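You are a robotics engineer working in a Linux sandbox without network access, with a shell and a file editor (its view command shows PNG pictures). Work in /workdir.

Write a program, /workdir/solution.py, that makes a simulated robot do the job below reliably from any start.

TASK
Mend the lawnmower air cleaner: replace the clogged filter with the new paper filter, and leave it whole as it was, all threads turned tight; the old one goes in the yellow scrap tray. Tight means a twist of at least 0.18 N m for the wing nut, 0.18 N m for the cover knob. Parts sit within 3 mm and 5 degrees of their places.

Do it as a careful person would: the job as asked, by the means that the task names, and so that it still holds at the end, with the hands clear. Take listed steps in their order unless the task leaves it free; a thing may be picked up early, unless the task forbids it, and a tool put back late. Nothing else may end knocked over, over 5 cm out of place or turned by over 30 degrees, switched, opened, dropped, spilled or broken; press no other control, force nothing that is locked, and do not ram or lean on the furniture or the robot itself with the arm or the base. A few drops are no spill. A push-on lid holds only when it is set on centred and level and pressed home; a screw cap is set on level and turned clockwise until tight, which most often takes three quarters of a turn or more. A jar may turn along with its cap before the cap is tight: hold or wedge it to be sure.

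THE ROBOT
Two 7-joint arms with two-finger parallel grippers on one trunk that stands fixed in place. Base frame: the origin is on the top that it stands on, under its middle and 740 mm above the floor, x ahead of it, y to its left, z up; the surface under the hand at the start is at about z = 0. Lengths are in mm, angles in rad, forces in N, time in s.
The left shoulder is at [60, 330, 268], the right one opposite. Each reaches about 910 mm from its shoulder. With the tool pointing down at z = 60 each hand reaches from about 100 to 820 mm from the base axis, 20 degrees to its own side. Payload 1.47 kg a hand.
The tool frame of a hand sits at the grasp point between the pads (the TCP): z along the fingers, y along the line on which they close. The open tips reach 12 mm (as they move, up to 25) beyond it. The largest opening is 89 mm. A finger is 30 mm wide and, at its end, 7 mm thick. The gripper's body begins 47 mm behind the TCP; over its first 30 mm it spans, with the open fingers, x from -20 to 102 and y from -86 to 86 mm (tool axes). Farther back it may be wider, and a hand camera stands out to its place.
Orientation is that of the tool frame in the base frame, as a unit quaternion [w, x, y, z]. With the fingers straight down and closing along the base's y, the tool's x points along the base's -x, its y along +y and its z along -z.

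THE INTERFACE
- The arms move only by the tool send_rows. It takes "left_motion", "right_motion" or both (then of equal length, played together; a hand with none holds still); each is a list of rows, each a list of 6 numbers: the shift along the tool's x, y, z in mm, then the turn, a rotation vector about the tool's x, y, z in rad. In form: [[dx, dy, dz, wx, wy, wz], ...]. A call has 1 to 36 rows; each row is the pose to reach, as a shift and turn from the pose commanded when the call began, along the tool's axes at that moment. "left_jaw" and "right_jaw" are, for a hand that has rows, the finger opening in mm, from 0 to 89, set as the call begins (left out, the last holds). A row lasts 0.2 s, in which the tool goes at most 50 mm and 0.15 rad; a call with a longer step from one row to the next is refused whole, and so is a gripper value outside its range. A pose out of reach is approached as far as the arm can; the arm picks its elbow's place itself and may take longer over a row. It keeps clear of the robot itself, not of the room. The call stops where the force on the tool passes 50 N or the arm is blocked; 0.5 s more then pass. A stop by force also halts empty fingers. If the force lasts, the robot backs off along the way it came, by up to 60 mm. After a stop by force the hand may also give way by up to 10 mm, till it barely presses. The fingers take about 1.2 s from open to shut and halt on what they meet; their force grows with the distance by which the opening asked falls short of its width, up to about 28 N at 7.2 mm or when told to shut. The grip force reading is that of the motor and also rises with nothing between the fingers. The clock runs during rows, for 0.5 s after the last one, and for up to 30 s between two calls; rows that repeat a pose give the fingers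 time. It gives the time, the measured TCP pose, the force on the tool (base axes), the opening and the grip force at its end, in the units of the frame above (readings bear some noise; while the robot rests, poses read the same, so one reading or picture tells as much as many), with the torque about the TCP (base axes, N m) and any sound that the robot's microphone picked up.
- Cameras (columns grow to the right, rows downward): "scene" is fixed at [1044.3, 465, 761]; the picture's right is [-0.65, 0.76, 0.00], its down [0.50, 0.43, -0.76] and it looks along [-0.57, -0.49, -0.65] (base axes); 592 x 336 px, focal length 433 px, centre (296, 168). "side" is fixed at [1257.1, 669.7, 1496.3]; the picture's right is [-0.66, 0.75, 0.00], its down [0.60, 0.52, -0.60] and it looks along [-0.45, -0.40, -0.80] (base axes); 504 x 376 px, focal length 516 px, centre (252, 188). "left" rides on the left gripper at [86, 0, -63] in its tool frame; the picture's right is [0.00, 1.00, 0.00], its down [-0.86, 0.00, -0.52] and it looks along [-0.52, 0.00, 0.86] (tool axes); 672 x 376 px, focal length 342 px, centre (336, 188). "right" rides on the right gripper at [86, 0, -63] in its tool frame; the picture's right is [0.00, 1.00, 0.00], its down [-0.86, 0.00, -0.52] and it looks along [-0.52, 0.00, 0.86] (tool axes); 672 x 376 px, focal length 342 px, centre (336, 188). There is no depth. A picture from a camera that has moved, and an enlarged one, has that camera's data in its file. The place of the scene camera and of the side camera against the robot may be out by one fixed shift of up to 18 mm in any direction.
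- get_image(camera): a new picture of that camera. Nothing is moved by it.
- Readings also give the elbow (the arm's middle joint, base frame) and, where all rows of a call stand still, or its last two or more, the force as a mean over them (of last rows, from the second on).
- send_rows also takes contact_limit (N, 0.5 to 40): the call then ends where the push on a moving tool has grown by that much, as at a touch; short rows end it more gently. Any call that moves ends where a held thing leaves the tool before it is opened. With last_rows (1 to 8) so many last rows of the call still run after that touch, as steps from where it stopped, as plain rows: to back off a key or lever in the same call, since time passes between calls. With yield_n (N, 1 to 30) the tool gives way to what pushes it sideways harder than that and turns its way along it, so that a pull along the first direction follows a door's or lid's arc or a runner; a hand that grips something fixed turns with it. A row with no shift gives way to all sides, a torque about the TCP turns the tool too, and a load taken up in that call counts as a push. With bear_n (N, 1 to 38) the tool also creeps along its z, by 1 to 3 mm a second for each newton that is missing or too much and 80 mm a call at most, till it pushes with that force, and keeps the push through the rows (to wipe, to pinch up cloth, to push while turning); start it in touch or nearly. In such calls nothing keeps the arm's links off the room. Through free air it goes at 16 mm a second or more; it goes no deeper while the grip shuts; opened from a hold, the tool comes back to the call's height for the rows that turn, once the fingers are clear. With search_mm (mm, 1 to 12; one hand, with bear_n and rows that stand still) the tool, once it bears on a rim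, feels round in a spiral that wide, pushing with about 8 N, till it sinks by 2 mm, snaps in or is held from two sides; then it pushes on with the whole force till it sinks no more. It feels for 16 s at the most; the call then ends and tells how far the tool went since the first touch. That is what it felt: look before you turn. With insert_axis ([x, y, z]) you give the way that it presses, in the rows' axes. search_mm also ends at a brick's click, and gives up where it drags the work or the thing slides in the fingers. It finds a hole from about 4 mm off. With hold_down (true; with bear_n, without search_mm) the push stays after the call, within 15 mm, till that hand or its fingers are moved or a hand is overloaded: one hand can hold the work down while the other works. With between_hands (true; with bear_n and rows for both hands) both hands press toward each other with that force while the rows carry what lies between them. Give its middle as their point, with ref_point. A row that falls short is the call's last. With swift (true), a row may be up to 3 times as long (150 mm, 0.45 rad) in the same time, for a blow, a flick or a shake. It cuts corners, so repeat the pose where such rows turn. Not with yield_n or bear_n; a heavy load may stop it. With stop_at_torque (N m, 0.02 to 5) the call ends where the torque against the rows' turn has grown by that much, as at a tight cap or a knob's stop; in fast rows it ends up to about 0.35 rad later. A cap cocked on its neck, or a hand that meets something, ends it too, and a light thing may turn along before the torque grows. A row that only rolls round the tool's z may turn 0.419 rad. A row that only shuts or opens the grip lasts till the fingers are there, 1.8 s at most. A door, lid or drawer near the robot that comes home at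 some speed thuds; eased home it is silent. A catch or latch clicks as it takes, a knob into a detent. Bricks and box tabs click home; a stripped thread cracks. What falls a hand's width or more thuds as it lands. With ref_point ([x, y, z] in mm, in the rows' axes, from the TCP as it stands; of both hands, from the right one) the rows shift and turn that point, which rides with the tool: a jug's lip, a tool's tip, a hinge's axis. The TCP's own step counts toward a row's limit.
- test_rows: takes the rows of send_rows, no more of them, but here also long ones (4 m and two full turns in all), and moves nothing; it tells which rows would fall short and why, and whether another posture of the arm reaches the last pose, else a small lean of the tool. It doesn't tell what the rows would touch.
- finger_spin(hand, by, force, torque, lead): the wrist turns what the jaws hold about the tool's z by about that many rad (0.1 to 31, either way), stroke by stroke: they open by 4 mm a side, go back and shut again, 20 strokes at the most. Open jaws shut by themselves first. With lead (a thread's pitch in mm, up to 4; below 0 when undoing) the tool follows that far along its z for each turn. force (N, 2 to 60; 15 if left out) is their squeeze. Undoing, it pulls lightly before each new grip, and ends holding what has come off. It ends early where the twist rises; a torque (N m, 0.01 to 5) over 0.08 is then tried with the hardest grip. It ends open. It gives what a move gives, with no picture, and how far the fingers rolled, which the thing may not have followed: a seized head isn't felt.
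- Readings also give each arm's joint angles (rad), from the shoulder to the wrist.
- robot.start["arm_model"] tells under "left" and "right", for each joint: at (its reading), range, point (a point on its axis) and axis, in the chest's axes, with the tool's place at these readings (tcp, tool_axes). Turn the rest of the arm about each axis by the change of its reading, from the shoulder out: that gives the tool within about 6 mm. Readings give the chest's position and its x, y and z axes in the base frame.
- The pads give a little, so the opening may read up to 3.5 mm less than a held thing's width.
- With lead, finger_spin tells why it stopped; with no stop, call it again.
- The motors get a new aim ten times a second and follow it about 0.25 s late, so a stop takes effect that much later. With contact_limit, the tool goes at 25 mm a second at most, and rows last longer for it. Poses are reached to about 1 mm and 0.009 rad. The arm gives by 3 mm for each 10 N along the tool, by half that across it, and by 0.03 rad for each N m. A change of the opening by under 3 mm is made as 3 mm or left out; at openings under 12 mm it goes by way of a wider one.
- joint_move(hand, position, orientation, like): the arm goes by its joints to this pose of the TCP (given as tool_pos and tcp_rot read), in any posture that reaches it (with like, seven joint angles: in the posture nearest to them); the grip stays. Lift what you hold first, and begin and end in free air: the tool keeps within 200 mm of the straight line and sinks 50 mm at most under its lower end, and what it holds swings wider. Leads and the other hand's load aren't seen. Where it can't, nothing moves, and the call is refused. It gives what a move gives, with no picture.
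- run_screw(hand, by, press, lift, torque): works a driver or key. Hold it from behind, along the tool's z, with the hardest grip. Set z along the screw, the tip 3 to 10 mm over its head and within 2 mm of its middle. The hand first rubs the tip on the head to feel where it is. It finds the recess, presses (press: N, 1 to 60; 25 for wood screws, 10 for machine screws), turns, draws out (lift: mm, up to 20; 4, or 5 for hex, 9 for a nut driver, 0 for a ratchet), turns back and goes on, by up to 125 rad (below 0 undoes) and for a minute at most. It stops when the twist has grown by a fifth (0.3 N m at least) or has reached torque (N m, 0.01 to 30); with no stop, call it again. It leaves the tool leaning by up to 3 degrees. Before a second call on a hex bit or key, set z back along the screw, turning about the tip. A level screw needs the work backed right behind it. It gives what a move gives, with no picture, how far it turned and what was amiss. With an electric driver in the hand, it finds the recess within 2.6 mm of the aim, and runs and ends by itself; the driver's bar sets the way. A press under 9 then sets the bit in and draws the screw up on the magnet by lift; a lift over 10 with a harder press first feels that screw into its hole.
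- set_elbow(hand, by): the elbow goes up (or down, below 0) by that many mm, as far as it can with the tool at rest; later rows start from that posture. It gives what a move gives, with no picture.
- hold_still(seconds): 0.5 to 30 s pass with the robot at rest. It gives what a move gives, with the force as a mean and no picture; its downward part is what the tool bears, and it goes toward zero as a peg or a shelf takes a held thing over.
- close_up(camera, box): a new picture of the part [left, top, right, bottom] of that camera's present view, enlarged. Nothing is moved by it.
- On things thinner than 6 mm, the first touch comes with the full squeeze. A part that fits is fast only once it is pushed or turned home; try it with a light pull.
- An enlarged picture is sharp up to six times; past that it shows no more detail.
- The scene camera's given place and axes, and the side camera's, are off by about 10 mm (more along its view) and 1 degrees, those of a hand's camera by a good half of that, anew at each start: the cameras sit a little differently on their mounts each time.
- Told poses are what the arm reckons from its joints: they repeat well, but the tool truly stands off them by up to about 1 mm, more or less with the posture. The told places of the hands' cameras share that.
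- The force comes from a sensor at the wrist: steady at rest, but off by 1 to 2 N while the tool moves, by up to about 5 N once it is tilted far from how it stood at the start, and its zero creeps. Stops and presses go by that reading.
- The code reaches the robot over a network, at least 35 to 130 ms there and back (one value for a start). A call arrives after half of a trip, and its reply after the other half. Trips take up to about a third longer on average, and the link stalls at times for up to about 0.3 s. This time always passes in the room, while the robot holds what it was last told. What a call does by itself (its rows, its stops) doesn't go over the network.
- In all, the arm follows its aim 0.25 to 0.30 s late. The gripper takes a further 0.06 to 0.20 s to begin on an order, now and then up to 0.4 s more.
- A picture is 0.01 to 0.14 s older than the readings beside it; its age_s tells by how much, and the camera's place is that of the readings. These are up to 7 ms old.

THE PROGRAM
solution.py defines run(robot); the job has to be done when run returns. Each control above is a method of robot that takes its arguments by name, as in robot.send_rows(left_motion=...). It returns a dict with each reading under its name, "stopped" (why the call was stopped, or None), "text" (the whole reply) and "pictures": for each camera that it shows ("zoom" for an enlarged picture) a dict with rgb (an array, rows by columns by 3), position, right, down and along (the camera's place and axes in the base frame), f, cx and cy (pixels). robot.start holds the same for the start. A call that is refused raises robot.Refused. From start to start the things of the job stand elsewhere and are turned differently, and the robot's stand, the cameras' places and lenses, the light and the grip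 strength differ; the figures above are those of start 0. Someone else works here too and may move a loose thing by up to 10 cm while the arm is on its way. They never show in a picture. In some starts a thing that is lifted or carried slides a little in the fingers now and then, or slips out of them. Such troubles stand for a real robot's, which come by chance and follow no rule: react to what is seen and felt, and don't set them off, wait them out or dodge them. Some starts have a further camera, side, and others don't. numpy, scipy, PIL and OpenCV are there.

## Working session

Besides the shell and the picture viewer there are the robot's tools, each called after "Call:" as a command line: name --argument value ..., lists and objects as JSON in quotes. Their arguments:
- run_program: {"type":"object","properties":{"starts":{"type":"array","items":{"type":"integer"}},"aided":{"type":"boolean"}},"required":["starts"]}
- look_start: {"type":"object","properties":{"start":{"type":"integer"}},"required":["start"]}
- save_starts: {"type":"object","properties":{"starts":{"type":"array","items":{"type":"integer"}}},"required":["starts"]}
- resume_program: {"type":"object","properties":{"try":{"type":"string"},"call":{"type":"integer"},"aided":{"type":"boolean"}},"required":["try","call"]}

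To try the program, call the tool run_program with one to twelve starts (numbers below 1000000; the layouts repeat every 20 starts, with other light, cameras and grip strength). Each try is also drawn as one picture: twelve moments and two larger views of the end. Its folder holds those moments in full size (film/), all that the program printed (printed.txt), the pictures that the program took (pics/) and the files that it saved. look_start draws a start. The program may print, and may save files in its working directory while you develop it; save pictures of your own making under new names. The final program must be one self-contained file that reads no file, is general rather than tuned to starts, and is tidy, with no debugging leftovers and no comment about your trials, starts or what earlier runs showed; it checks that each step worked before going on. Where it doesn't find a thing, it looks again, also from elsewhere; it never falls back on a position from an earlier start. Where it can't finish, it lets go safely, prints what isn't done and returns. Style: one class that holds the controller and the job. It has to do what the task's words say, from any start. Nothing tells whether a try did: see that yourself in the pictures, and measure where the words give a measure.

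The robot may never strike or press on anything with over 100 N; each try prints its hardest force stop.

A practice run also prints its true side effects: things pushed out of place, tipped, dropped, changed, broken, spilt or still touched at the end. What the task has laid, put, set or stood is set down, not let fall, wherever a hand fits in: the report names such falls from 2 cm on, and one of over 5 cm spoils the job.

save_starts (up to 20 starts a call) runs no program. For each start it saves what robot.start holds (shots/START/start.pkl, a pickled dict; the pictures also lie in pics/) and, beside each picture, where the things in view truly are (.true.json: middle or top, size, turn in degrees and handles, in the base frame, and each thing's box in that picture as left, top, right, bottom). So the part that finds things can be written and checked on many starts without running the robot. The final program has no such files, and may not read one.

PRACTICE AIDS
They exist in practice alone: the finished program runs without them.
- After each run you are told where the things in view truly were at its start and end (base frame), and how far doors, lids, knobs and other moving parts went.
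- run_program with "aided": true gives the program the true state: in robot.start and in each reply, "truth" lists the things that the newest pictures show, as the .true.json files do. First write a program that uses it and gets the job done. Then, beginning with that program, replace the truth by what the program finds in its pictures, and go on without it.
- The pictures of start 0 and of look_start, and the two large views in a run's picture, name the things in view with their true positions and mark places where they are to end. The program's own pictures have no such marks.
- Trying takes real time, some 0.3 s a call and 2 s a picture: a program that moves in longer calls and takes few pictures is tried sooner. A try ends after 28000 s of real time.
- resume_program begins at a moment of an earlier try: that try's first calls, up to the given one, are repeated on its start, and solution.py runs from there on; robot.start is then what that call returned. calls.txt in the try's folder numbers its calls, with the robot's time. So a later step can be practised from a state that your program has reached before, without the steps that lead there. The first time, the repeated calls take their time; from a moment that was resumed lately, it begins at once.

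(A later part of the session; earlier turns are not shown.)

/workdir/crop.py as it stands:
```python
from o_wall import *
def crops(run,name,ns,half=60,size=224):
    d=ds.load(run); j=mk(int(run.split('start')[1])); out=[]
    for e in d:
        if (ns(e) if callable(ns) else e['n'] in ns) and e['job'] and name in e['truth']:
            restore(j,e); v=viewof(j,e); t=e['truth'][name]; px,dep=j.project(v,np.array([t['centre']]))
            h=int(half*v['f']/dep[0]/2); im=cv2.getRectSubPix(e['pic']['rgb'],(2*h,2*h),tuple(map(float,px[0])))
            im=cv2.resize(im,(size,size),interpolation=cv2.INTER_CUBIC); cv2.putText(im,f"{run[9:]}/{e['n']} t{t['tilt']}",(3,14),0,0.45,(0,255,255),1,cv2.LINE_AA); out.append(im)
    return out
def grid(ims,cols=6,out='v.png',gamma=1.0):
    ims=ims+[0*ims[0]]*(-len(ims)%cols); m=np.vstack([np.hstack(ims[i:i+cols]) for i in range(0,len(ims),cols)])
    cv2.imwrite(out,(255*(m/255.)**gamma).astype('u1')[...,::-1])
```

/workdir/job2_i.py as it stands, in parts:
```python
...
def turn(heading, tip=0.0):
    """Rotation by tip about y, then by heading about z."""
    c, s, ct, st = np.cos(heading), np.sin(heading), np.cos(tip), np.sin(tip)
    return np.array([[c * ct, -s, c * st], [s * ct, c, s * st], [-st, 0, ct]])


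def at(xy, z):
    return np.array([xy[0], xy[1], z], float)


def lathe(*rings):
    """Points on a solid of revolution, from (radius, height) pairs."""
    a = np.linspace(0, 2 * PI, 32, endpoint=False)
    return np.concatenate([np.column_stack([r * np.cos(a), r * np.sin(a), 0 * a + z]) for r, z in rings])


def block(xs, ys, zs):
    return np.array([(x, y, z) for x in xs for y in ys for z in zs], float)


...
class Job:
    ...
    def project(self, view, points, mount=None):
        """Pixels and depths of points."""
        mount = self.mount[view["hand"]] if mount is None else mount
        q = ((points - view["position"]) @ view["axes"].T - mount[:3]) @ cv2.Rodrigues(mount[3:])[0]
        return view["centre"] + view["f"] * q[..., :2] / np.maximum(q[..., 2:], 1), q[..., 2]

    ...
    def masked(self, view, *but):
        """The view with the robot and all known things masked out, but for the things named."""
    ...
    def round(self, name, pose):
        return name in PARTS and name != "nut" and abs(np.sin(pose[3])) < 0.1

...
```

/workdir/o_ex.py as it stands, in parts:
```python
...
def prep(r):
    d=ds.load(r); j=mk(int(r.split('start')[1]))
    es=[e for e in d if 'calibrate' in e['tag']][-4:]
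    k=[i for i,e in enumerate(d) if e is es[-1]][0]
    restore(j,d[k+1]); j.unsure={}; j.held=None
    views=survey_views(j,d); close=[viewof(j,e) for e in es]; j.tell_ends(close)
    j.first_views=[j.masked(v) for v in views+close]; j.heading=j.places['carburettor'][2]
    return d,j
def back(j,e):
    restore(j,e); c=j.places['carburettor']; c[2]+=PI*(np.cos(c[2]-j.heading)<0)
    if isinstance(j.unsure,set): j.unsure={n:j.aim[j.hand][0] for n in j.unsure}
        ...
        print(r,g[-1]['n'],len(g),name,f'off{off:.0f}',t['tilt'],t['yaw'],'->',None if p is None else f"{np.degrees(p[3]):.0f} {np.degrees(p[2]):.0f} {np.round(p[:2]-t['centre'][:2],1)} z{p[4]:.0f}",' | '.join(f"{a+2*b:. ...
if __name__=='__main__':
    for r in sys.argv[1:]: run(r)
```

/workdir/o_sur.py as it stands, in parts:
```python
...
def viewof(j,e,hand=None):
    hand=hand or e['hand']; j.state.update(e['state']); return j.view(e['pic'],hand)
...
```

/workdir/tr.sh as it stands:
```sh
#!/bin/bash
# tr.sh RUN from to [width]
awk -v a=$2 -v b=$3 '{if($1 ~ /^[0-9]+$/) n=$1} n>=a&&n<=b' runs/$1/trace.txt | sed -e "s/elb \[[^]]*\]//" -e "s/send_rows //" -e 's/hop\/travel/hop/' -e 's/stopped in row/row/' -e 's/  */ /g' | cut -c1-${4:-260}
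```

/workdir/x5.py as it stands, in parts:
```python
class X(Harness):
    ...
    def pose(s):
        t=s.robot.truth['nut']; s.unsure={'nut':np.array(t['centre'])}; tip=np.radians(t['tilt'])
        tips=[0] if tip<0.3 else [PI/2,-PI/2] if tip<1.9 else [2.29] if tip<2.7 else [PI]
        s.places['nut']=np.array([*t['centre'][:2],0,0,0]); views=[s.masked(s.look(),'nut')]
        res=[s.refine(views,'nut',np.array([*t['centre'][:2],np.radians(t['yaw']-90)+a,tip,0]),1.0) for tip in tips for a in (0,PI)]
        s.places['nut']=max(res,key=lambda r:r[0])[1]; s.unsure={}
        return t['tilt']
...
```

Call:
run_program --starts '[148,152,134,135,136,137,138,139,3,8,13,108]' --aided true

```text
start 148: the program ran to its end; ended at 661 s after 307 calls; force stops 0; side effects: none; picture: runs/038_start148/film.png
truly, at the start (base frame, mm): mower carburettor middle [337.0, -6.0, 84.0], turned -144.0 degrees; paper filter middle [189.0, -177.0, 26.0], turned -164.0 degrees; air filter cover middle [337.0, -6.0, 113.0], turned -144.0 degrees; cover knob middle [337.0, -6.0, 163.0], turned -144.0 degrees; yellow scrap tray top [515.0, 150.0, 4.0], turned -135.0 degrees; leaflet middle [586.0, -74.0, 133.0], turned -138.0 degrees; yellow scrap tray middle [515.0, 150.0, 18.0], turned -135.0 degrees
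truly, at the end (base frame, mm): mower carburettor middle [337.0, -6.0, 84.0], turned -144.0 degrees; paper filter middle [337.0, -7.0, 104.0], turned 144.0 degrees; air filter cover middle [337.0, -7.0, 113.0], turned -141.0 degrees; cover knob middle [337.0, -6.0, 164.0], turned 48.0 degrees; clogged filter middle [518.0, 151.0, 30.0], turned -70.0 degrees; yellow scrap tray top [515.0, 150.0, 4.0], turned -135.0 degrees; leaflet middle [586.0, -74.0, 133.0], turned -138.0 degrees; yellow scrap tray middle [515.0, 150.0, 18.0], turned -135.0 degrees
The new filter is fitted, both threads are tight and the old filter is in the tray.
main right calls 307 sim 661.0 cpu 22

start 152: the program ran to its end; ended at 678 s after 313 calls; force stops 0; side effects: none; picture: runs/038_start152/film.png
truly, at the start (base frame, mm): mower carburettor middle [228.0, 14.0, 84.0], turned -164.0 degrees; paper filter middle [248.0, -196.0, 26.0], turned -171.0 degrees; air filter cover middle [228.0, 14.0, 113.0], turned -164.0 degrees; cover knob middle [228.0, 14.0, 163.0], turned -164.0 degrees; yellow scrap tray top [515.0, 150.0, 4.0], turned -135.0 degrees; leaflet middle [627.0, -33.0, 133.0], turned -130.0 degrees
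truly, at the end (base frame, mm): mower carburettor middle [228.0, 14.0, 84.0], turned -164.0 degrees; paper filter middle [227.0, 14.0, 104.0], turned 170.0 degrees; air filter cover middle [228.0, 13.0, 113.0], turned -168.0 degrees; cover knob middle [228.0, 14.0, 164.0], turned 25.0 degrees; clogged filter middle [518.0, 151.0, 30.0], turned -111.0 degrees; yellow scrap tray top [515.0, 150.0, 4.0], turned -135.0 degrees; yellow scrap tray middle [515.0, 150.0, 18.0], turned -135.0 degrees; leaflet middle [627.0, -33.0, 133.0], turned -130.0 degrees
The new filter is fitted, both threads are tight and the old filter is in the tray.
main right calls 313 sim 678.0 cpu 21

start 134: the program ran to its end; ended at 668 s after 277 calls; force stops 0; side effects: none; picture: runs/038_start134/film.png
truly, at the start (base frame, mm): mower carburettor middle [198.0, 15.0, 84.0], turned -101.0 degrees; paper filter middle [169.0, -169.0, 26.0], turned -51.0 degrees; air filter cover middle [198.0, 15.0, 113.0], turned -101.0 degrees; cover knob middle [198.0, 15.0, 163.0], turned -101.0 degrees; yellow scrap tray top [258.0, 220.0, 4.0], turned -90.0 degrees; leaflet middle [504.0, 34.0, 133.0], turned -89.0 degrees; yellow scrap tray middle [258.0, 220.0, 18.0], turned -90.0 degrees
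truly, at the end (base frame, mm): mower carburettor middle [198.0, 14.0, 84.0], turned -101.0 degrees; paper filter middle [198.0, 14.0, 104.0], turned -27.0 degrees; air filter cover middle [198.0, 14.0, 113.0], turned -100.0 degrees; cover knob middle [198.0, 14.0, 164.0], turned 93.0 degrees; clogged filter middle [262.0, 219.0, 30.0], turned -49.0 degrees; yellow scrap tray top [258.0, 220.0, 4.0], turned -90.0 degrees; yellow scrap tray middle [258.0, 220.0, 18.0], turned -90.0 degrees; leaflet middle [504.0, 34.0, 133.0], turned -89.0 degrees; pliers middle [-52.0, 200.0, 8.0], turned -92.0 degrees
The new filter is fitted, both threads are tight and the old filter is in the tray.
main left calls 277 sim 668.3 cpu 23

start 135: the program ran to its end; ended at 638 s after 299 calls; force stops 0; side effects: none; picture: runs/038_start135/film.png
truly, at the start (base frame, mm): mower carburettor middle [301.0, 45.0, 84.0], turned -149.0 degrees; paper filter middle [222.0, -199.0, 26.0], turned -179.0 degrees; air filter cover middle [301.0, 45.0, 113.0], turned -149.0 degrees; cover knob middle [301.0, 45.0, 163.0], turned -149.0 degrees; yellow scrap tray top [515.0, 150.0, 4.0], turned -135.0 degrees; leaflet middle [592.0, -81.0, 133.0], turned -140.0 degrees
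truly, at the end (base frame, mm): mower carburettor middle [300.0, 45.0, 84.0], turned -149.0 degrees; paper filter middle [301.0, 44.0, 104.0], turned 160.0 degrees; air filter cover middle [301.0, 45.0, 113.0], turned -148.0 degrees; cover knob middle [300.0, 45.0, 164.0], turned 46.0 degrees; clogged filter middle [515.0, 151.0, 30.0], turned -85.0 degrees; yellow scrap tray top [515.0, 150.0, 4.0], turned -135.0 degrees; yellow scrap tray middle [515.0, 150.0, 18.0], turned -135.0 degrees; leaflet middle [592.0, -81.0, 133.0], turned -140.0 degrees; pliers middle [282.0, 355.0, 8.0], turned -137.0 degrees
The new filter is fitted, both threads are tight and the old filter is in the tray.
main right calls 299 sim 638.2 cpu 23

start 136: the program ran to its end; ended at 677 s after 312 calls; force stops 0; side effects: none; picture: runs/038_start136/film.png
truly, at the start (base frame, mm): mower carburettor middle [207.0, 41.0, 84.0], turned -180.0 degrees; paper filter middle [260.0, -195.0, 26.0], turned -152.0 degrees; air filter cover middle [207.0, 41.0, 113.0], turned -180.0 degrees; cover knob middle [207.0, 41.0, 163.0], turned -180.0 degrees; yellow scrap tray top [515.0, 150.0, 4.0], turned -135.0 degrees; leaflet middle [564.0, -156.0, 133.0], turned -135.0 degrees; yellow scrap tray middle [515.0, 150.0, 18.0], turned -135.0 degrees
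truly, at the end (base frame, mm): mower carburettor middle [207.0, 41.0, 84.0], turned -180.0 degrees; paper filter middle [207.0, 41.0, 104.0], turned 164.0 degrees; air filter cover middle [207.0, 42.0, 113.0], turned -179.0 degrees; cover knob middle [207.0, 41.0, 164.0], turned 16.0 degrees; clogged filter middle [515.0, 150.0, 30.0], turned -128.0 degrees; yellow scrap tray top [515.0, 150.0, 4.0], turned -135.0 degrees; yellow scrap tray middle [515.0, 150.0, 18.0], turned -135.0 degrees; pliers middle [282.0, 355.0, 8.0], turned -137.0 degrees
The new filter is fitted, both threads are tight and the old filter is in the tray.
main right calls 312 sim 677.4 cpu 22

start 137: the program ran to its end; ended at 642 s after 279 calls; force stops 0; side effects: none; picture: runs/038_start137/film.png
truly, at the start (base frame, mm): mower carburettor middle [240.0, -51.0, 84.0], turned -101.0 degrees; paper filter middle [388.0, -162.0, 26.0], turned -119.0 degrees; air filter cover middle [240.0, -51.0, 113.0], turned -101.0 degrees; cover knob middle [240.0, -51.0, 163.0], turned -101.0 degrees; yellow scrap tray top [358.0, 170.0, 4.0], turned -90.0 degrees; yellow scrap tray middle [358.0, 170.0, 18.0], turned -90.0 degrees; leaflet middle [595.0, -64.0, 133.0], turned -93.0 degrees
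truly, at the end (base frame, mm): mower carburettor middle [241.0, -51.0, 84.0], turned -101.0 degrees; paper filter middle [241.0, -51.0, 104.0], turned -139.0 degrees; air filter cover middle [241.0, -51.0, 113.0], turned -98.0 degrees; cover knob middle [241.0, -51.0, 164.0], turned 93.0 degrees; clogged filter middle [362.0, 169.0, 30.0], turned -49.0 degrees; yellow scrap tray top [358.0, 170.0, 4.0], turned -90.0 degrees; yellow scrap tray middle [358.0, 170.0, 18.0], turned -90.0 degrees; leaflet middle [595.0, -64.0, 133.0], turned -93.0 degrees; pliers middle [48.0, 150.0, 8.0], turned -92.0 degrees
The new filter is fitted, both threads are tight and the old filter is in the tray.
main left calls 279 sim 641.5 cpu 22

start 138: the program ran to its end; ended at 639 s after 277 calls; force stops 0; side effects: none; picture: runs/038_start138/film.png
truly, at the start (base frame, mm): mower carburettor middle [218.0, -23.0, 84.0], turned -90.0 degrees; paper filter middle [267.0, -190.0, 26.0], turned 154.0 degrees; air filter cover middle [218.0, -23.0, 113.0], turned -90.0 degrees; cover knob middle [218.0, -23.0, 163.0], turned -90.0 degrees; yellow scrap tray top [358.0, 170.0, 4.0], turned -90.0 degrees; leaflet middle [554.0, 15.0, 133.0], turned -83.0 degrees; yellow scrap tray middle [358.0, 170.0, 18.0], turned -90.0 degrees
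truly, at the end (base frame, mm): mower carburettor middle [218.0, -23.0, 84.0], turned -90.0 degrees; paper filter middle [218.0, -22.0, 104.0], turned 111.0 degrees; air filter cover middle [217.0, -22.0, 113.0], turned -88.0 degrees; cover knob middle [218.0, -23.0, 164.0], turned 101.0 degrees; clogged filter middle [361.0, 169.0, 30.0], turned -37.0 degrees; yellow scrap tray top [358.0, 170.0, 4.0], turned -90.0 degrees; yellow scrap tray middle [358.0, 170.0, 18.0], turned -90.0 degrees; pliers middle [48.0, 150.0, 8.0], turned -92.0 degrees; leaflet middle [554.0, 15.0, 133.0], turned -83.0 degrees
The new filter is fitted, both threads are tight and the old filter is in the tray.
main left calls 277 sim 638.8 cpu 22

start 139: the program ran to its end; ended at 674 s after 304 calls; force stops 0; side effects: none; picture: runs/038_start139/film.png
truly, at the start (base frame, mm): mower carburettor middle [260.0, 61.0, 84.0], turned -88.0 degrees; paper filter middle [203.0, -181.0, 26.0], turned -144.0 degrees; air filter cover middle [260.0, 61.0, 113.0], turned -88.0 degrees; cover knob middle [260.0, 61.0, 163.0], turned -88.0 degrees; yellow scrap tray top [515.0, 150.0, 4.0], turned -135.0 degrees; leaflet middle [574.0, -105.0, 133.0], turned -130.0 degrees; yellow scrap tray middle [515.0, 150.0, 18.0], turned -135.0 degrees; pliers middle [282.0, 355.0, 8.0], turned -137.0 degrees
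truly, at the end (base frame, mm): mower carburettor middle [260.0, 61.0, 84.0], turned -88.0 degrees; paper filter middle [259.0, 60.0, 104.0], turned 109.0 degrees; air filter cover middle [259.0, 61.0, 113.0], turned -93.0 degrees; cover knob middle [260.0, 61.0, 164.0], turned 105.0 degrees; clogged filter middle [514.0, 151.0, 30.0], turned -36.0 degrees; yellow scrap tray top [515.0, 150.0, 4.0], turned -135.0 degrees; yellow scrap tray middle [515.0, 150.0, 18.0], turned -135.0 degrees; leaflet middle [574.0, -105.0, 133.0], turned -130.0 degrees; pliers middle [282.0, 355.0, 8.0], turned -137.0 degrees
The new filter is fitted, both threads are tight and the old filter is in the tray.
main right calls 304 sim 674.2 cpu 21

start 3: the program ran to its end; ended at 901 s after 400 calls; force stops 0; side effects: none; picture: runs/038_start3/film.png
truly, at the start (base frame, mm): mower carburettor middle [427.0, 38.0, 84.0], turned -110.0 degrees; paper filter middle [487.0, -269.0, 26.0], turned -158.0 degrees; air filter cover middle [427.0, 38.0, 113.0], turned -110.0 degrees; cover knob middle [427.0, 38.0, 163.0], turned -110.0 degrees; yellow scrap tray top [458.0, 270.0, 4.0], turned -90.0 degrees; yellow scrap tray middle [458.0, 270.0, 18.0], turned -90.0 degrees; pliers middle [148.0, 250.0, 8.0], turned -92.0 degrees
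truly, at the end (base frame, mm): mower carburettor middle [428.0, 38.0, 84.0], turned -110.0 degrees; paper filter middle [427.0, 37.0, 104.0], turned 59.0 degrees; air filter cover middle [427.0, 38.0, 113.0], turned -110.0 degrees; cover knob middle [428.0, 38.0, 164.0], turned 89.0 degrees; clogged filter middle [459.0, 270.0, 30.0], turned -140.0 degrees; yellow scrap tray top [458.0, 270.0, 4.0], turned -90.0 degrees; leaflet middle [686.0, 178.0, 133.0], turned -95.0 degrees; yellow scrap tray middle [458.0, 270.0, 18.0], turned -90.0 degrees
   MOVED new filter [ 487. -269.   26.] -> [ 519. -299.   26.] 0 call 137 fetch/pick/hop/travel
   MOVED new filter [ 519. -299.   26.] -> [ 531. -310.   26.] 0 call 138 fetch/pick/locate/look
   MOVED new filter [ 531. -310.   26.] -> [ 552. -329.   26.] 0 call 139 fetch/pick/first_in_reach/reaches
   SLID new filter [-0.  0. 28.] [-31. -76. 139.] w 20.5 call 149 370.7 view_carburettor/look_at_stud/hop/travel
  at call 149 fit/put_on_stud/view_carburettor/look_at_stud/hop/travel Trouble: the new filter slipped out of the fingers.
   SLID new filter [-14.  -0.  20.] [ 28. -23.  99.] w 19.7 call 193 454.7 fetch/set_down/hop/travel
  at call 193 fit/fetch/set_down/hop/travel Trouble: the new filter slipped out of the fingers.
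   SLID new filter [ 28. -23.  99.] [ 16. -35. 111.] w 0.0 call 194 455.6 recover/recover/jaws
  at call 230 fit/fetch/set_down/first_in_reach/mind_wrist/go_home/call/_answer Trouble: it found no way there; nothing moved.
   SLID new filter [-0. -0. 27.] [  8.  18. 219.] w 21.3 call 255 573.2 view_carburettor/look_at_stud/hop/travel
  at call 255 fit/put_on_stud/view_carburettor/look_at_stud/hop/travel Trouble: the new filter slipped out of the fingers.
The new filter is fitted, both threads are tight and the old filter is in the tray.
main right calls 399 sim 901.1 cpu 61

start 8: the program ran to its end; ended at 683 s after 331 calls; force stops 0; side effects: none; picture: runs/038_start8/film.png
truly, at the start (base frame, mm): mower carburettor middle [337.0, -6.0, 84.0], turned -144.0 degrees; paper filter middle [189.0, -177.0, 26.0], turned -164.0 degrees; air filter cover middle [337.0, -6.0, 113.0], turned -144.0 degrees; cover knob middle [337.0, -6.0, 163.0], turned -144.0 degrees; yellow scrap tray top [515.0, 150.0, 4.0], turned -135.0 degrees; leaflet middle [586.0, -74.0, 133.0], turned -138.0 degrees; yellow scrap tray middle [515.0, 150.0, 18.0], turned -135.0 degrees
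truly, at the end (base frame, mm): mower carburettor middle [337.0, -6.0, 84.0], turned -145.0 degrees; paper filter middle [336.0, -7.0, 104.0], turned 148.0 degrees; air filter cover middle [336.0, -7.0, 113.0], turned -141.0 degrees; cover knob middle [337.0, -6.0, 164.0], turned 62.0 degrees; clogged filter middle [515.0, 150.0, 30.0], turned -70.0 degrees; yellow scrap tray top [515.0, 150.0, 4.0], turned -135.0 degrees; leaflet middle [586.0, -74.0, 133.0], turned -138.0 degrees; yellow scrap tray middle [515.0, 150.0, 18.0], turned -135.0 degrees
The new filter is fitted, both threads are tight and the old filter is in the tray.
main right calls 331 sim 682.6 cpu 23

start 13: the program ran to its end; ended at 841 s after 358 calls; force stops 0; side effects: none; picture: runs/038_start13/film.png
truly, at the start (base frame, mm): mower carburettor middle [188.0, -48.0, 84.0], turned -90.0 degrees; paper filter middle [191.0, -267.0, 26.0], turned 30.0 degrees; air filter cover middle [188.0, -48.0, 113.0], turned -90.0 degrees; cover knob middle [188.0, -48.0, 163.0], turned -90.0 degrees; yellow scrap tray top [208.0, 220.0, 4.0], turned -90.0 degrees; leaflet middle [453.0, 74.0, 133.0], turned -89.0 degrees; yellow scrap tray middle [208.0, 220.0, 18.0], turned -90.0 degrees
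truly, at the end (base frame, mm): mower carburettor middle [188.0, -47.0, 84.0], turned -90.0 degrees; air filter cover middle [189.0, -47.0, 113.0], turned -99.0 degrees; cover knob middle [188.0, -47.0, 164.0], turned 95.0 degrees; yellow scrap tray top [208.0, 220.0, 4.0], turned -90.0 degrees; leaflet middle [453.0, 74.0, 133.0], turned -89.0 degrees; yellow scrap tray middle [208.0, 220.0, 18.0], turned -90.0 degrees
   SLID nut [ 1.  1. 20.] [ -5.  -8. 214.] w 0.0 call 175 439.0 view_carburettor/look_at_stud/hop/travel
  at call 175 fit/put_on_stud/view_carburettor/look_at_stud/hop/travel Trouble: the nut slipped out of the fingers.
   SLID nut [-10.   1.  19.] [-30.  -0.  19.] w 4.0 call 201 497.3 fit/fetch/set_down/slide
   SLID nut [ 0.  1. 19.] [  6.  -7. 171.] w 0.0 call 212 513.2 view_carburettor/look_at_stud/hop/travel
  at call 212 fit/put_on_stud/view_carburettor/look_at_stud/hop/travel Trouble: the nut slipped out of the fingers.
The new filter is fitted, both threads are tight and the old filter is in the tray.
main left calls 358 sim 841.2 cpu 49

start 108: the program ran to its end; ended at 1349 s after 863 calls; force stops 0; side effects: none; picture: runs/038_start108/film.png
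truly, at the start (base frame, mm): mower carburettor middle [337.0, -6.0, 84.0], turned -144.0 degrees; paper filter middle [189.0, -177.0, 26.0], turned -164.0 degrees; air filter cover middle [337.0, -6.0, 113.0], turned -144.0 degrees; cover knob middle [337.0, -6.0, 163.0], turned -144.0 degrees; yellow scrap tray top [515.0, 150.0, 4.0], turned -135.0 degrees; yellow scrap tray middle [515.0, 150.0, 18.0], turned -135.0 degrees; leaflet middle [586.0, -74.0, 133.0], turned -138.0 degrees; pliers middle [282.0, 355.0, 8.0], turned -137.0 degrees
truly, at the end (base frame, mm): mower carburettor middle [337.0, -6.0, 84.0], turned -144.0 degrees; paper filter middle [189.0, -177.0, 26.0], turned -164.0 degrees; air filter cover middle [337.0, -6.0, 113.0], turned -144.0 degrees; cover knob middle [312.0, 17.0, 22.0], turned 113.0 degrees; yellow scrap tray top [515.0, 150.0, 4.0], turned -135.0 degrees; leaflet middle [586.0, -74.0, 133.0], turned -138.0 degrees
   SLID knob [ 1.  0. 18.] [-63. -94. 200.] w 0.0 call 55 148.5 remove/set_down/hop/travel
  at call 55 remove/set_down/hop/travel Trouble: the knob slipped out of the fingers.
  at call 339 remove/fetch/examine Trouble: the knob is nowhere to be seen.
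   SLID knob [-173.  -65. -215.] [ -87. -120.  -54.] w 38.0 call 456 749.2 fetch/set_down/hop/travel
   SLID knob [ -87. -120.  -54.] [ -67. -121.  -51.] w 36.9 call 457 750.2 fetch/set_down/hop/travel
   SLID knob [ -67. -121.  -51.] [ -54. -121.  -61.] w 36.4 call 458 753.5 remove/fetch/set_down/slide
  at call 592 remove/fetch/examine/look_around/first_in_reach/go_home/call/_answer Trouble: it found no way there; nothing moved.
  at call 655 remove/fetch/pick/lift/slide Trouble: the knob slipped out of the fingers.
  at call 859 remove/fetch/pick Trouble: no way of reaching the knob was found.
  at call 861 remove/fetch/pick Trouble: no way of reaching the knob was found.
Not done: take off the knob, take off the cover, take off the nut, put the old filter in the tray, fit the new filter, fit the nut, fit the cover, fit the knob.
main right calls 862 sim 1349.1 cpu 223
```

```bash
cd /workdir
cat > t_c.py <<'E'
from o_ex import *
d,j=prep('038_start108')
last=None
for e in d:
    if e['job'] and 'knob' in e['now']:
        t=e['truth']['knob']; k=(tuple(t['centre']),t['tilt'])
        if k!=last: print(e['n'],e['tag'][-30:],k)
        last=k
print([e['n'] for e in d if 'knob' in e['now'] and e['n']>55])
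print(j.places['carburettor'])
E
python t_c.py; grep -n "TROUBLE\|MOVED" runs/038_start108/trace.txt | cut -c1-140
```

```text
3 survey ((337.0, -6.0, 163.0), 0)
59 remove/fetch/examine/look ((312.0, 17.0, 22.0), 180)
[59, 63, 67, 70, 73, 79, 83, 88, 91, 96, 100, 106, 109, 114, 121, 128, 131, 136, 140, 146, 152, 159, 162, 167, 171, 176, 182, 186, 191, 198, 202, 207, 210, 213, 217, 222, 225, 231, 238, 241, 246, 251, 256, 261, 269, 274, 277, 282, 288, 291, 294, 297, 300, 303, 306, 309, 312, 315, 318, 321, 324, 327, 330, 333, 336, 339, 340, 346, 362, 365, 368, 371, 374, 377, 380, 383, 386, 389, 392, 395, 398, 401, 404, 407, 410, 413, 419, 434, 439, 465, 470, 474, 479, 482, 486, 491, 498, 504, 507, 510, 513, 516, 519, 522, 525, 528, 532, 535, 538, 541, 544, 547, 551, 554, 557, 571, 598, 609, 629, 632, 635, 638, 641, 660, 669, 673, 676, 681, 685, 691, 695, 700, 707, 710, 715, 719, 722, 727, 731, 736, 739, 746, 751, 757, 761, 766, 770, 777, 780, 783, 786, 789, 792, 795, 798, 801, 804, 807, 810, 813, 816, 819, 822, 825, 828, 831, 834, 837, 840, 843, 846, 849, 852, 855]
[337.46837013  -5.9976358    3.76567062   0.           0.        ]
70:TROUBLE the knob slipped out of the fingers
482:TROUBLE the knob is nowhere to be seen
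905:TROUBLE it found no way there; nothing moved
988:TROUBLE the knob slipped out of the fingers
1321:TROUBLE no way of reaching the knob was found
1324:TROUBLE no way of reaching the knob was found
```

```bash
cd /workdir && cat > t_c.py <<'E'
from o_ex import *
grid(crops('038_start108','knob',[59,63,67,70,73,79,83,88,91,96,100,106,109,114,121,128,131,136],half=200,size=200),6,gamma=0.7)
E
python t_c.py; ./tr.sh 038_start108 54 64 260
```

```text
54 145.9 r fetch/unscrew/lift/travel [337.2 -6.3 210.2] lean 0.01 q [ 0.1 1. -2.4] F [0.3, -0.1, -0.5] Tz -0.01 w 34.0 knob in-hand [ 1. 0. 18.] tilt 1 yaw 65.0 
55 148.5 r remove/set_down/hop [229.2 92.8 222.6] lean 0.01 q [ 0. 1.1 -2.2] F [0.5, -0.3, -0.1] Tz -0.01 w 0.0 knob in-hand [-63. -94. 200.] tilt 180 yaw 113.0 row 8 (right hand): the held thing left the tool; the commanded pose is now the measured one ['hear
TROUBLE the knob slipped out of the fingers
56 149.3 r recover/recover/jaws [229.2 92.7 222.6] lean 0.01 q [ 0. 1.1 -2.2] F [0.3, -0.3, -0.1] Tz -0.01 w 0.0 knob in-hand [-63. -94. 200.] tilt 180 yaw 113.0 
57 153.9 hold_still r recover/recover [229.3 92.7 222.6] lean 0.01 q [ 0. 1.1 -2.2] F [0.4, -0.2, -0.1] Tz -0.01 w 0.0 knob in-hand [-63. -94. 200.] tilt 180 yaw 113.0 
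58 155.3 r recover/recover/jaws [229.3 92.7 222.6] lean 0.01 q [ 0. 1.1 -2.2] F [0.3, -0.2, -0.2] Tz -0.01 w 46.0 None 
59 get_image remove/fetch/examine/look taken
60 157.6 r view_carburettor/look_at_stud/hop [264. 55.7 227.8] lean 0.01 q [ 0.1 1.1 -1.5] F [0.0, 0.1, -0.2] Tz 0.0 w 46.0 None 
61 159.8 r view_carburettor/look_at_stud/hop [306.4 10.1 227.6] lean 0.01 q [ 0.2 1.1 -0.6] F [0.3, 0.0, -0.1] Tz 0.0 w 46.0 None 
62 161.6 r view_carburettor/look_at_stud/hop [330. -15.1 228. ] lean 0.0 q [ 0.2 1.1 -0.1] F [0.6, -0.2, -0.4] Tz -0.01 w 46.0 None 
63 get_image on_stud/view_carburettor/look_at_stud/look taken
 NOTE carburettor 0.67 0.29 d[0.4 0.3] h215/-144.0 tip0.0 z0 | 0.67 0.29 d[0.4 0.3] h216/-144.0 tip0.0 z0
 NOTE knob -1.00 0.01 d[ 25.5 -22.9] h0/113.0 tip0.0 z154
 NOTE knob 0.08 0.14 d[-33. 326.8] h339/113.0 tip1.6 z0 | 0.08 0.17 d[-29.4 322.9] h141/113.0 tip1.6 z0 | 0.05 0.17 d[-47.3 312.7] h148/113.0 tip1.6 z0 | 0.05 0.11 d[-41.5 337.4] h323/113.0 tip0.4 z0
 NOTE knob 0.01 0.09 d[-47.7 278.5] h322/113.0 tip1.6 z0 | 0.07 0.16 d[-49.4 295.3] h198/113.0 tip1.6 z0 | 0.06 0.11 d[-45.7 270.8] h278/113.0 tip0.4 z0 | -0.04 0.10 d[-52.5 277.4] h148/113.0 tip1.6 z0
 NOTE knob 0.03 0.14 d[-198.1 281.6] h-26/113.0 tip1.6 z0 | 0.03 0.13 d[-199.4 278.9] h328/113.0 tip1.6 z0 | 0.03 0.10 d[-201.6 279. ] h150/113.0 tip1.6 z0 | 0.03 0.12 d[-200.8 279.5] h151/113.0 tip1.6 z0
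64 test_rows sightings/<genexpr>/tour/reaches every row is in reach
```

View /workdir/v.png

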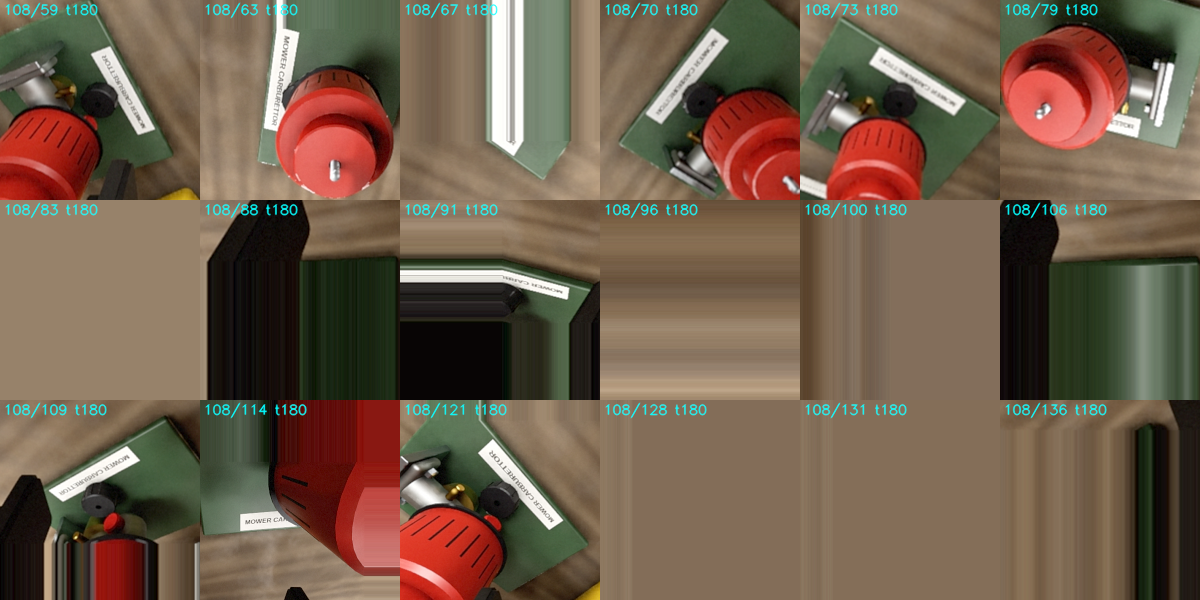

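```bash
cd /workdir && ./tr.sh 038_start108 446 462 230 | grep -v test_rows; ./tr.sh 038_start108 645 656 230 | grep -v test_rows; cat > t_c.py <<'E'
from o_ex import *
d,j=prep('038_start108'); ims=[]
for n in (59,73,121):
    e=[e for e in d if e['n']==n][0]; back(j,e); v=j.masked(viewof(j,e),'knob'); px,dep=j.project(v,np.array([e['truth']['knob']['centre']])); h=int(160*v['f']/dep[0]/2); c=tuple(map(float,px[0]))
    f=lambda im: cv2.resize(cv2.getRectSubPix(im,(2*h,2*h),c),(220,220))
    ims+=[f(e['pic']['rgb'])]+[f(np.dstack([((v['maps'][k]+1)*127).astype('u1')]*3)) for k in ('black','green','grey')]
for n in (445,448,451,641,644,647):
    e=[e for e in d if e['n']<=n and 'look_around' in e['tag']][-1]; back(j,e); v=viewof(j,e); px,dep=j.project(v,np.array([at(j.places['knob'],10)])); h=int(200*v['f']/dep[0]/2)
    ims.append(cv2.resize(cv2.getRectSubPix(e['pic']['rgb'],(2*h,2*h),tuple(map(float,px[0]))),(220,220))); print(e['n'],j.places['knob'].round(1))
grid(ims,4,gamma=0.8)
E
python t_c.py
```

```text
446 734.1 r fetch/pick/hop [317.5 22.8 400.4] lean 0.45 q [ 0.4 1.4 -0.6] F [2.8, -0.6, 0.8] Tz 0.14 w 54.0 None 
447 736.4 r fetch/pick/hop [257.7 259.4 399.5] lean 0.95 q [ 1. 1. -1.5] F [6.1, -1.6, 1.8] Tz 0.56 w 54.0 None 
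448 738.7 r fetch/pick/hop [257.7 259.3 74.4] lean 0.95 q [ 1.5 0.7 -2.3] F [6.3, -1.7, 2.1] Tz 0.57 w 54.0 None 
449 739.5 r fetch/pick/hop [257.8 259.2 53.7] lean 0.95 q [ 1.5 0.7 -2.4] F [6.3, -1.5, 2.2] Tz 0.59 w 54.0 None 
450 740.4 r remove/fetch/pick/travel [257.9 258.9 53.5] lean 0.95 q [ 1.5 0.7 -2.4] F [6.2, -1.6, 2.2] Tz 0.57 w 54.0 None 
451 744.0 r remove/fetch/pick/slide [240.6 291.1 27.8] lean 0.95 q [ 1.6 0.6 -2.4] F [6.0, -1.7, 2.0] Tz 0.55 w 54.0 None 
452 745.4 r fetch/pick/shut/jaws [241.2 291.2 27.9] lean 0.95 q [ 1.6 0.6 -2.4] F [5.6, -2.8, 4.8] Tz 0.55 w 38.4 None 
453 746.5 r fetch/pick/lift/slide [240. 291.3 36.9] lean 0.95 q [ 1.6 0.6 -2.3] F [6.1, -1.7, 0.4] Tz 0.55 w 38.4 knob in-hand [-173. -65. -215.] tilt 180 yaw 113.0 
456 749.2 r fetch/set_down/hop [332.8 168.9 59.9] lean 0.95 q [ 1.1 1.1 -2.4] F [5.8, -1.6, 1.0] Tz 0.37 w 38.0 knob in-hand [ -87. -120. -54.] tilt 180 yaw 113.0 
457 750.2 r fetch/set_down/hop [341. 159.3 48.1] lean 0.95 q [ 1.1 1.1 -2.4] F [5.4, -2.4, 2.7] Tz 0.39 w 36.9 knob in-hand [ -67. -121. -51.] tilt 180 yaw 113.0 
458 753.5 r remove/fetch/set_down/slide [340.3 159.3 30.9] lean 0.95 q [ 1.1 1.1 -2.4] F [5.8, -1.9, 1.4] Tz 0.35 w 36.4 knob in-hand [ -54. -121. -61.] tilt 180 yaw 113.0 row 13 (right hand): the force on the tool changed by as m
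459 754.7 r remove/fetch/set_down/jaws [340. 159.8 32.3] lean 0.95 q [ 1.1 1.1 -2.4] F [4.6, -2.9, 4.5] Tz 0.37 w 52.4 knob in-hand [ -56. -121. -60.] tilt 180 yaw 113.0 
460 756.5 r remove/fetch/set_down/travel [384. 116.8 78.4] lean 0.95 q [ 1. 1.2 -2.4] F [5.9, -1.7, 3.2] Tz 0.36 w 52.8 None 
645 996.3 r fetch/pick/hop [354.1 126.1 400.4] lean 0.51 q [0. 1.4 1.9] F [2.9, -1.2, 1.5] Tz 0.09 w 53.6 None 
646 998.6 r fetch/pick/hop [352.7 147.4 129.6] lean 0.55 q [-0.1 0.8 1.8] F [3.3, -1.2, 1.9] Tz 0.12 w 53.6 None 
647 999.6 set_elbow r pick/hop/mind_elbow [352.9 147.4 130. ] lean 0.55 q [-0.1 0.8 1.7] F [3.1, -1.2, 1.8] Tz 0.1 w 53.6 None ['right hand out of reach, approached as far as the arm can: row 1']
648 1000.6 r fetch/pick/hop [352.9 147.1 67.3] lean 0.55 q [-0.3 0.7 1.8] F [3.3, -1.4, 1.8] Tz 0.11 w 53.6 None 
649 1001.5 set_elbow r fetch/pick/travel/mind_elbow [353. 147.4 67.6] lean 0.55 q [-0.3 0.7 1.8] F [3.3, -1.3, 1.8] Tz 0.12 w 53.6 None ['right hand out of reach, approached as far as the arm can: row 1']
650 1002.5 set_elbow r fetch/pick/travel/mind_elbow [352.9 147.4 67.6] lean 0.55 q [-0.3 0.7 1.8] F [3.2, -1.3, 1.9] Tz 0.11 w 53.6 None ['right hand out of reach, approached as far as the arm can: row 1']
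651 1003.4 set_elbow r fetch/pick/travel/mind_elbow [352.9 147.4 67.6] lean 0.55 q [-0.3 0.7 1.8] F [3.3, -1.3, 1.9] Tz 0.12 w 53.6 None ['right hand out of reach, approached as far as the arm can: row 1']
652 1004.2 r remove/fetch/pick/travel [353. 147.4 67.6] lean 0.55 q [-0.3 0.7 1.8] F [3.3, -1.3, 1.9] Tz 0.12 w 53.6 None 
653 1007.8 r remove/fetch/pick/slide [339.8 165.2 33.4] lean 0.54 q [-0.6 0.6 2.1] F [5.2, -2.8, 6.8] Tz 0.04 w 54.5 None 
654 1009.2 r fetch/pick/shut/jaws [340.1 164.4 35.6] lean 0.54 q [-0.6 0.7 2.1] F [4.4, -8.3, 13.9] Tz 0.15 w 35.6 None 
655 1010.2 r fetch/pick/lift/slide [337.4 164.9 39.6] lean 0.54 q [-0.6 0.7 2.1] F [3.4, -1.2, 1.7] Tz 0.12 w 0.0 knob in-hand [ 89. 117. -33.] tilt 180 yaw 113.0 row 2 (right hand): the held thing left the tool; the commanded pos
TROUBLE the knob slipped out of the fingers
656 1011.0 r recover/recover/jaws [337.3 164.9 39.7] lean 0.54 q [-0.6 0.7 2.1] F [3.4, -1.2, 1.7] Tz 0.12 w 0.0 knob in-hand [ 89. 117. -33.] tilt 180 yaw 113.0 
439 [243.9 310.4   2.4   1.6   0. ]
439 [243.9 310.4   2.4   1.6   0. ]
439 [243.9 310.4   2.4   1.6   0. ]
641 [332.5 169.3  -0.7   1.6   0. ]
641 [332.5 169.3  -0.7   1.6   0. ]
641 [332.5 169.3  -0.7   1.6   0. ]
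```

View /workdir/v.png

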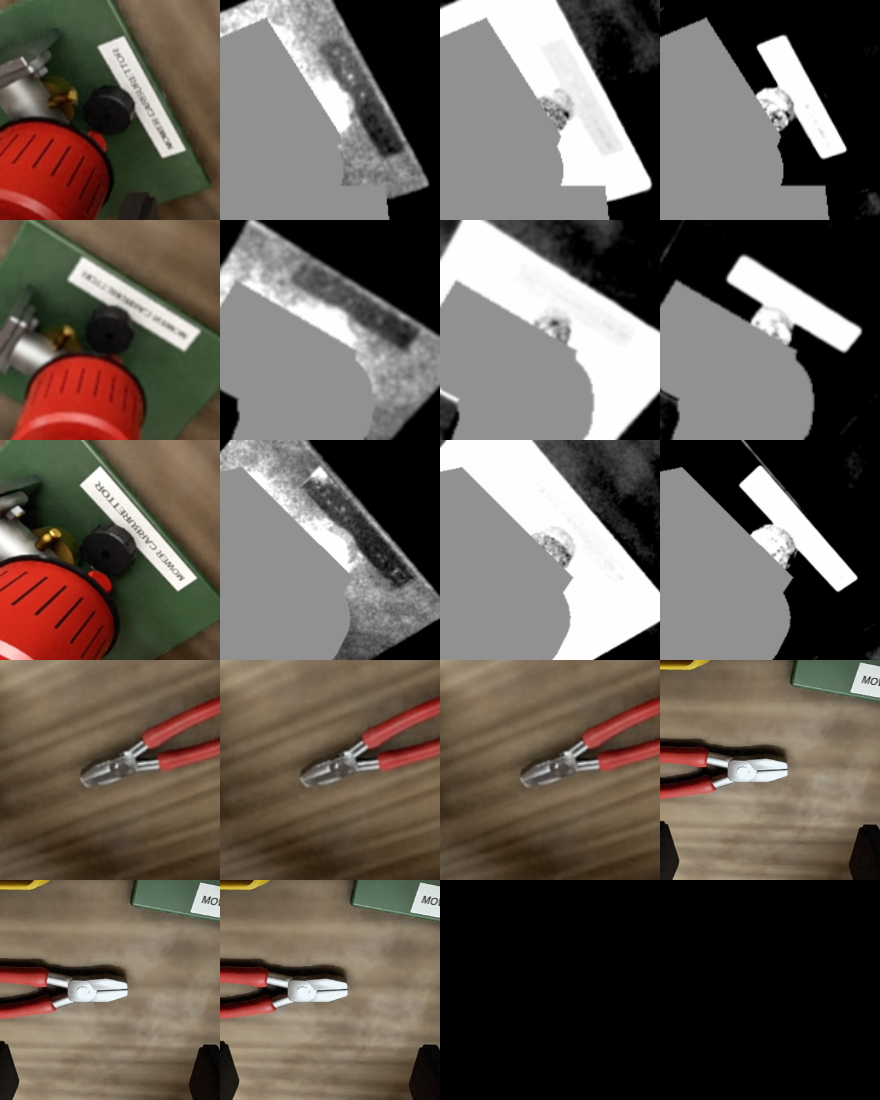

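```bash
cd /workdir && grep -A1 "^439 \|^641 " runs/038_start108/trace.txt | grep NOTE | cut -c1-130; cat > t_c.py <<'E'
from o_ex import *
import glob
# views of the carburettor's body, from low angles
c=[]
for r in ('038_start108','038_start3','038_start13','034_start4','034_start1'):
    d,j=prep(r)
    for e in d:
        if not e['job'] or 'carburettor' not in e['job']['places'] or e['n']<25: continue
        back(j,e); pose=j.places['carburettor']; pos=np.array(e['pic']['position']); o=(pos-at(pose,35))@turn(pose[2]); dist=np.linalg.norm(o)
        v=dict(hand=e['job']['hand'],position=pos,axes=np.array([e['pic'][k] for k in('right','down','along')]),f=e['pic']['f'],centre=np.array([336,188.]))
        px,dep=j.project(v,np.array([at(pose,35)+25*turn(pose[2])[:,0]]))
        if dep[0]>50 and abs(px[0]-(336,170))[0]<250 and abs(px[0,1]-160)<110: c.append((r,e['n'],np.degrees(np.arctan2(o[1],o[0])),np.degrees(np.arcsin(o[2]/dist)),dist))
c.sort(key=lambda x:x[3])
for x in c[:40]: print(x[0][9:],x[1],*np.round(x[2:]).astype(int),end=' | ')
E
python t_c.py
```

```text
   NOTE knob 0.21 0.17 d[-75.2 289. ] h117/113.0 tip1.6 z0 | 0.21 0.16 d[-75. 286.] h157/113.0 tip1.6 z0 | 0.21 0.16 d[-75.5 285.2
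   NOTE knob 0.25 0.16 d[ 19.5 153.8] h312/113.0 tip1.6 z0 | 0.23 0.17 d[ 22.8 151.4] h155/113.0 tip1.6 z0 | 0.23 0.15 d[ 24.7 150
3 198 36 22 356 | 3 225 6 36 228 | 3 267 -38 37 312 | 1 225 -34 37 319 | 13 230 47 38 299 | 1 119 113 40 466 | 1 528 130 41 223 | 4 288 90 42 292 | 4 327 90 42 293 | 4 414 122 42 282 | 108 852 126 43 346 | 4 525 2 44 212 | 1 515 37 44 384 | 1 291 -149 46 263 | 1 241 65 46 370 | 13 204 26 46 177 | 3 204 24 47 476 | 108 837 -66 48 254 | 4 576 -133 48 252 | 108 238 95 49 250 | 108 547 -165 49 249 | 108 121 -84 50 244 | 1 68 93 50 347 | 4 620 -34 50 192 | 108 59 -58 51 325 | 3 222 -27 51 243 | 4 591 -34 51 191 | 108 482 -132 55 426 | 108 691 -135 55 425 | 108 571 3 56 357 | 108 598 3 56 358 | 108 609 3 56 358 | 108 73 -70 57 417 | 108 538 134 57 283 | 108 198 104 58 282 | 1 85 93 58 413 | 108 246 150 60 276 | 108 825 -16 61 273 | 108 70 -102 61 398 | 108 828 155 61 271 | 
```

```bash
cd /workdir && cat > t_body.py <<'E'
from o_ex import *
L=[('034_start1',528),('034_start4',288),('034_start4',576),('038_start108',837),('038_start108',121),('034_start4',620),('038_start13',204),('038_start3',225),('038_start108',238)]
def show(model=None,L=L,size=400,span=210):
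    ims=[];cache={}
    for r,n in L:
        if r not in cache: cache[r]=prep(r)
        d,j=cache[r]; e=[e for e in d if e['n']==n][0]; back(j,e); v=viewof(j,e); pose=j.places['carburettor']; R=turn(pose[2])
        px,dep=j.project(v,np.array([at(pose,35)+15*R[:,0]])); h=span*v['f']/dep[0]/2; s=size/(2*h); o=px[0]-h
        im=cv2.warpAffine(e['pic']['rgb'],np.array([[s,0,-o[0]*s],[0,s,-o[1]*s]]),(size,size),flags=cv2.INTER_CUBIC); im=(255*(im/255.)**0.7).astype('u1')
        for k,pts in enumerate(model or []):
            q=(j.project(v,pts@R.T+at(pose,0))[0]-o)*s
            cv2.polylines(im,[cv2.convexHull(np.round(q*16).astype(np.int32))],True,[(0,255,255),(255,255,0),(255,0,255),(80,160,255)][k%4],1,cv2.LINE_AA,4)
        cv2.putText(im,f'{r[9:]}/{n}',(3,14),0,0.45,(0,255,255),1); ims.append(im)
    grid(ims,3)
if __name__=='__main__': show([block((-95,95),(-69.5,69.5),[12])])
E
python t_body.py
```

```text
(no output)
```

View /workdir/v.png

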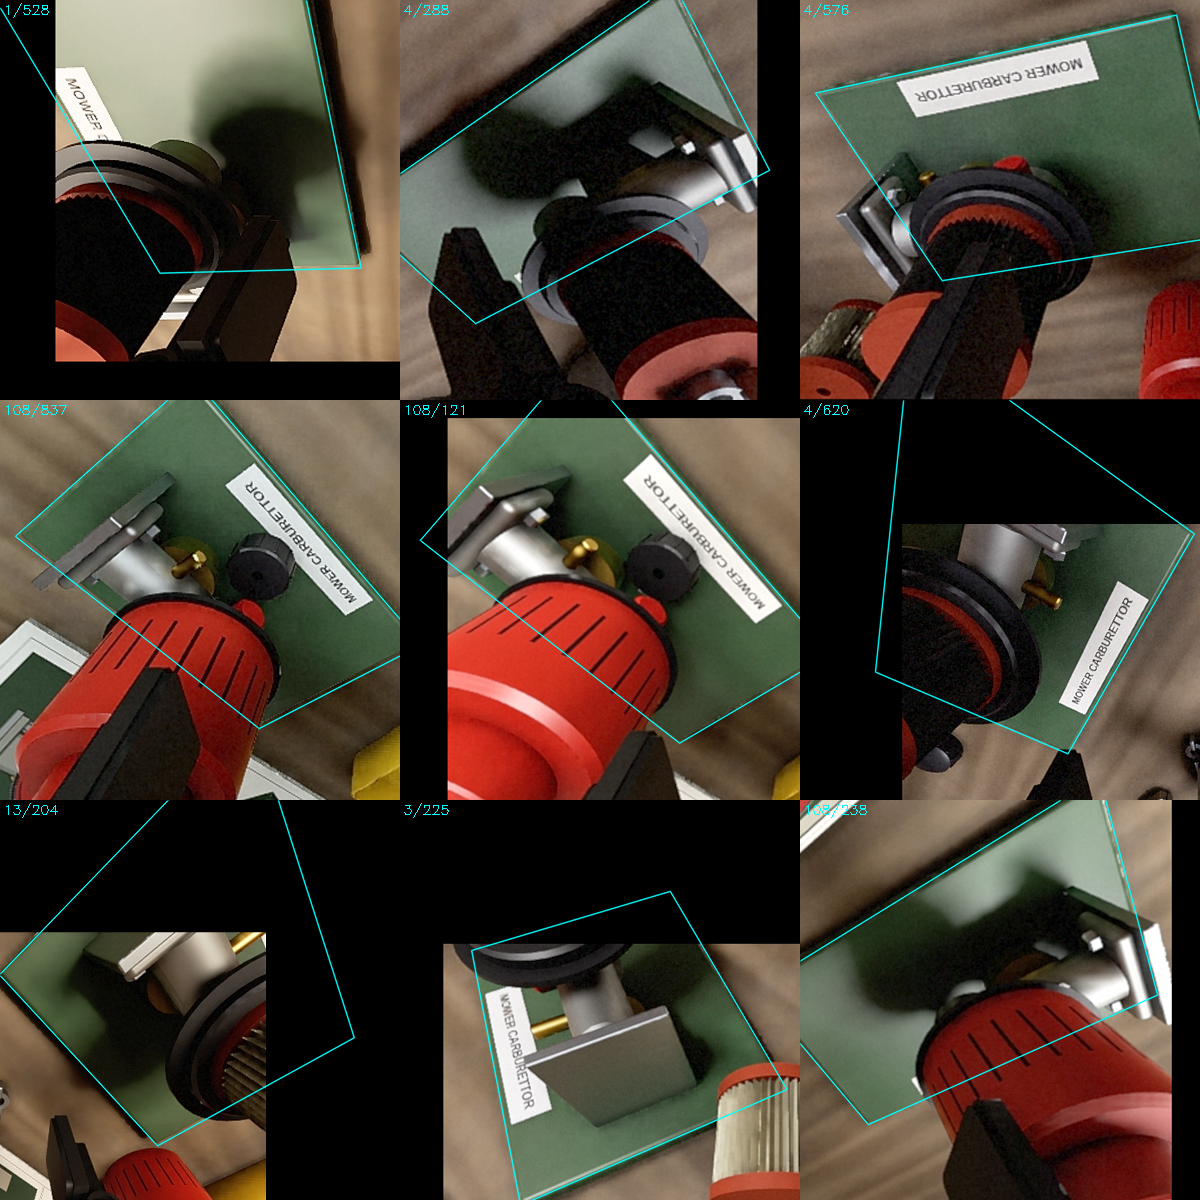

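```bash
cd /workdir && cat > t_c.py <<'E'
from t_body import *
M=[block((70,75),(-28,28),(12,72)),block((-14,70),(-13,13),(36,64)),lathe((15,16),(15,40))+(35,0,0),block((39,45),(-38,-12),(44,50)),lathe((7,44),(7,56))+(5,-22,0),block((-48,48),(-66,-48),[12]),lathe((41,70),(41,76))]
show(M,L=[L[i] for i in (2,3,4,5,7,8)])
E
python t_c.py
```

```text
(no output)
```

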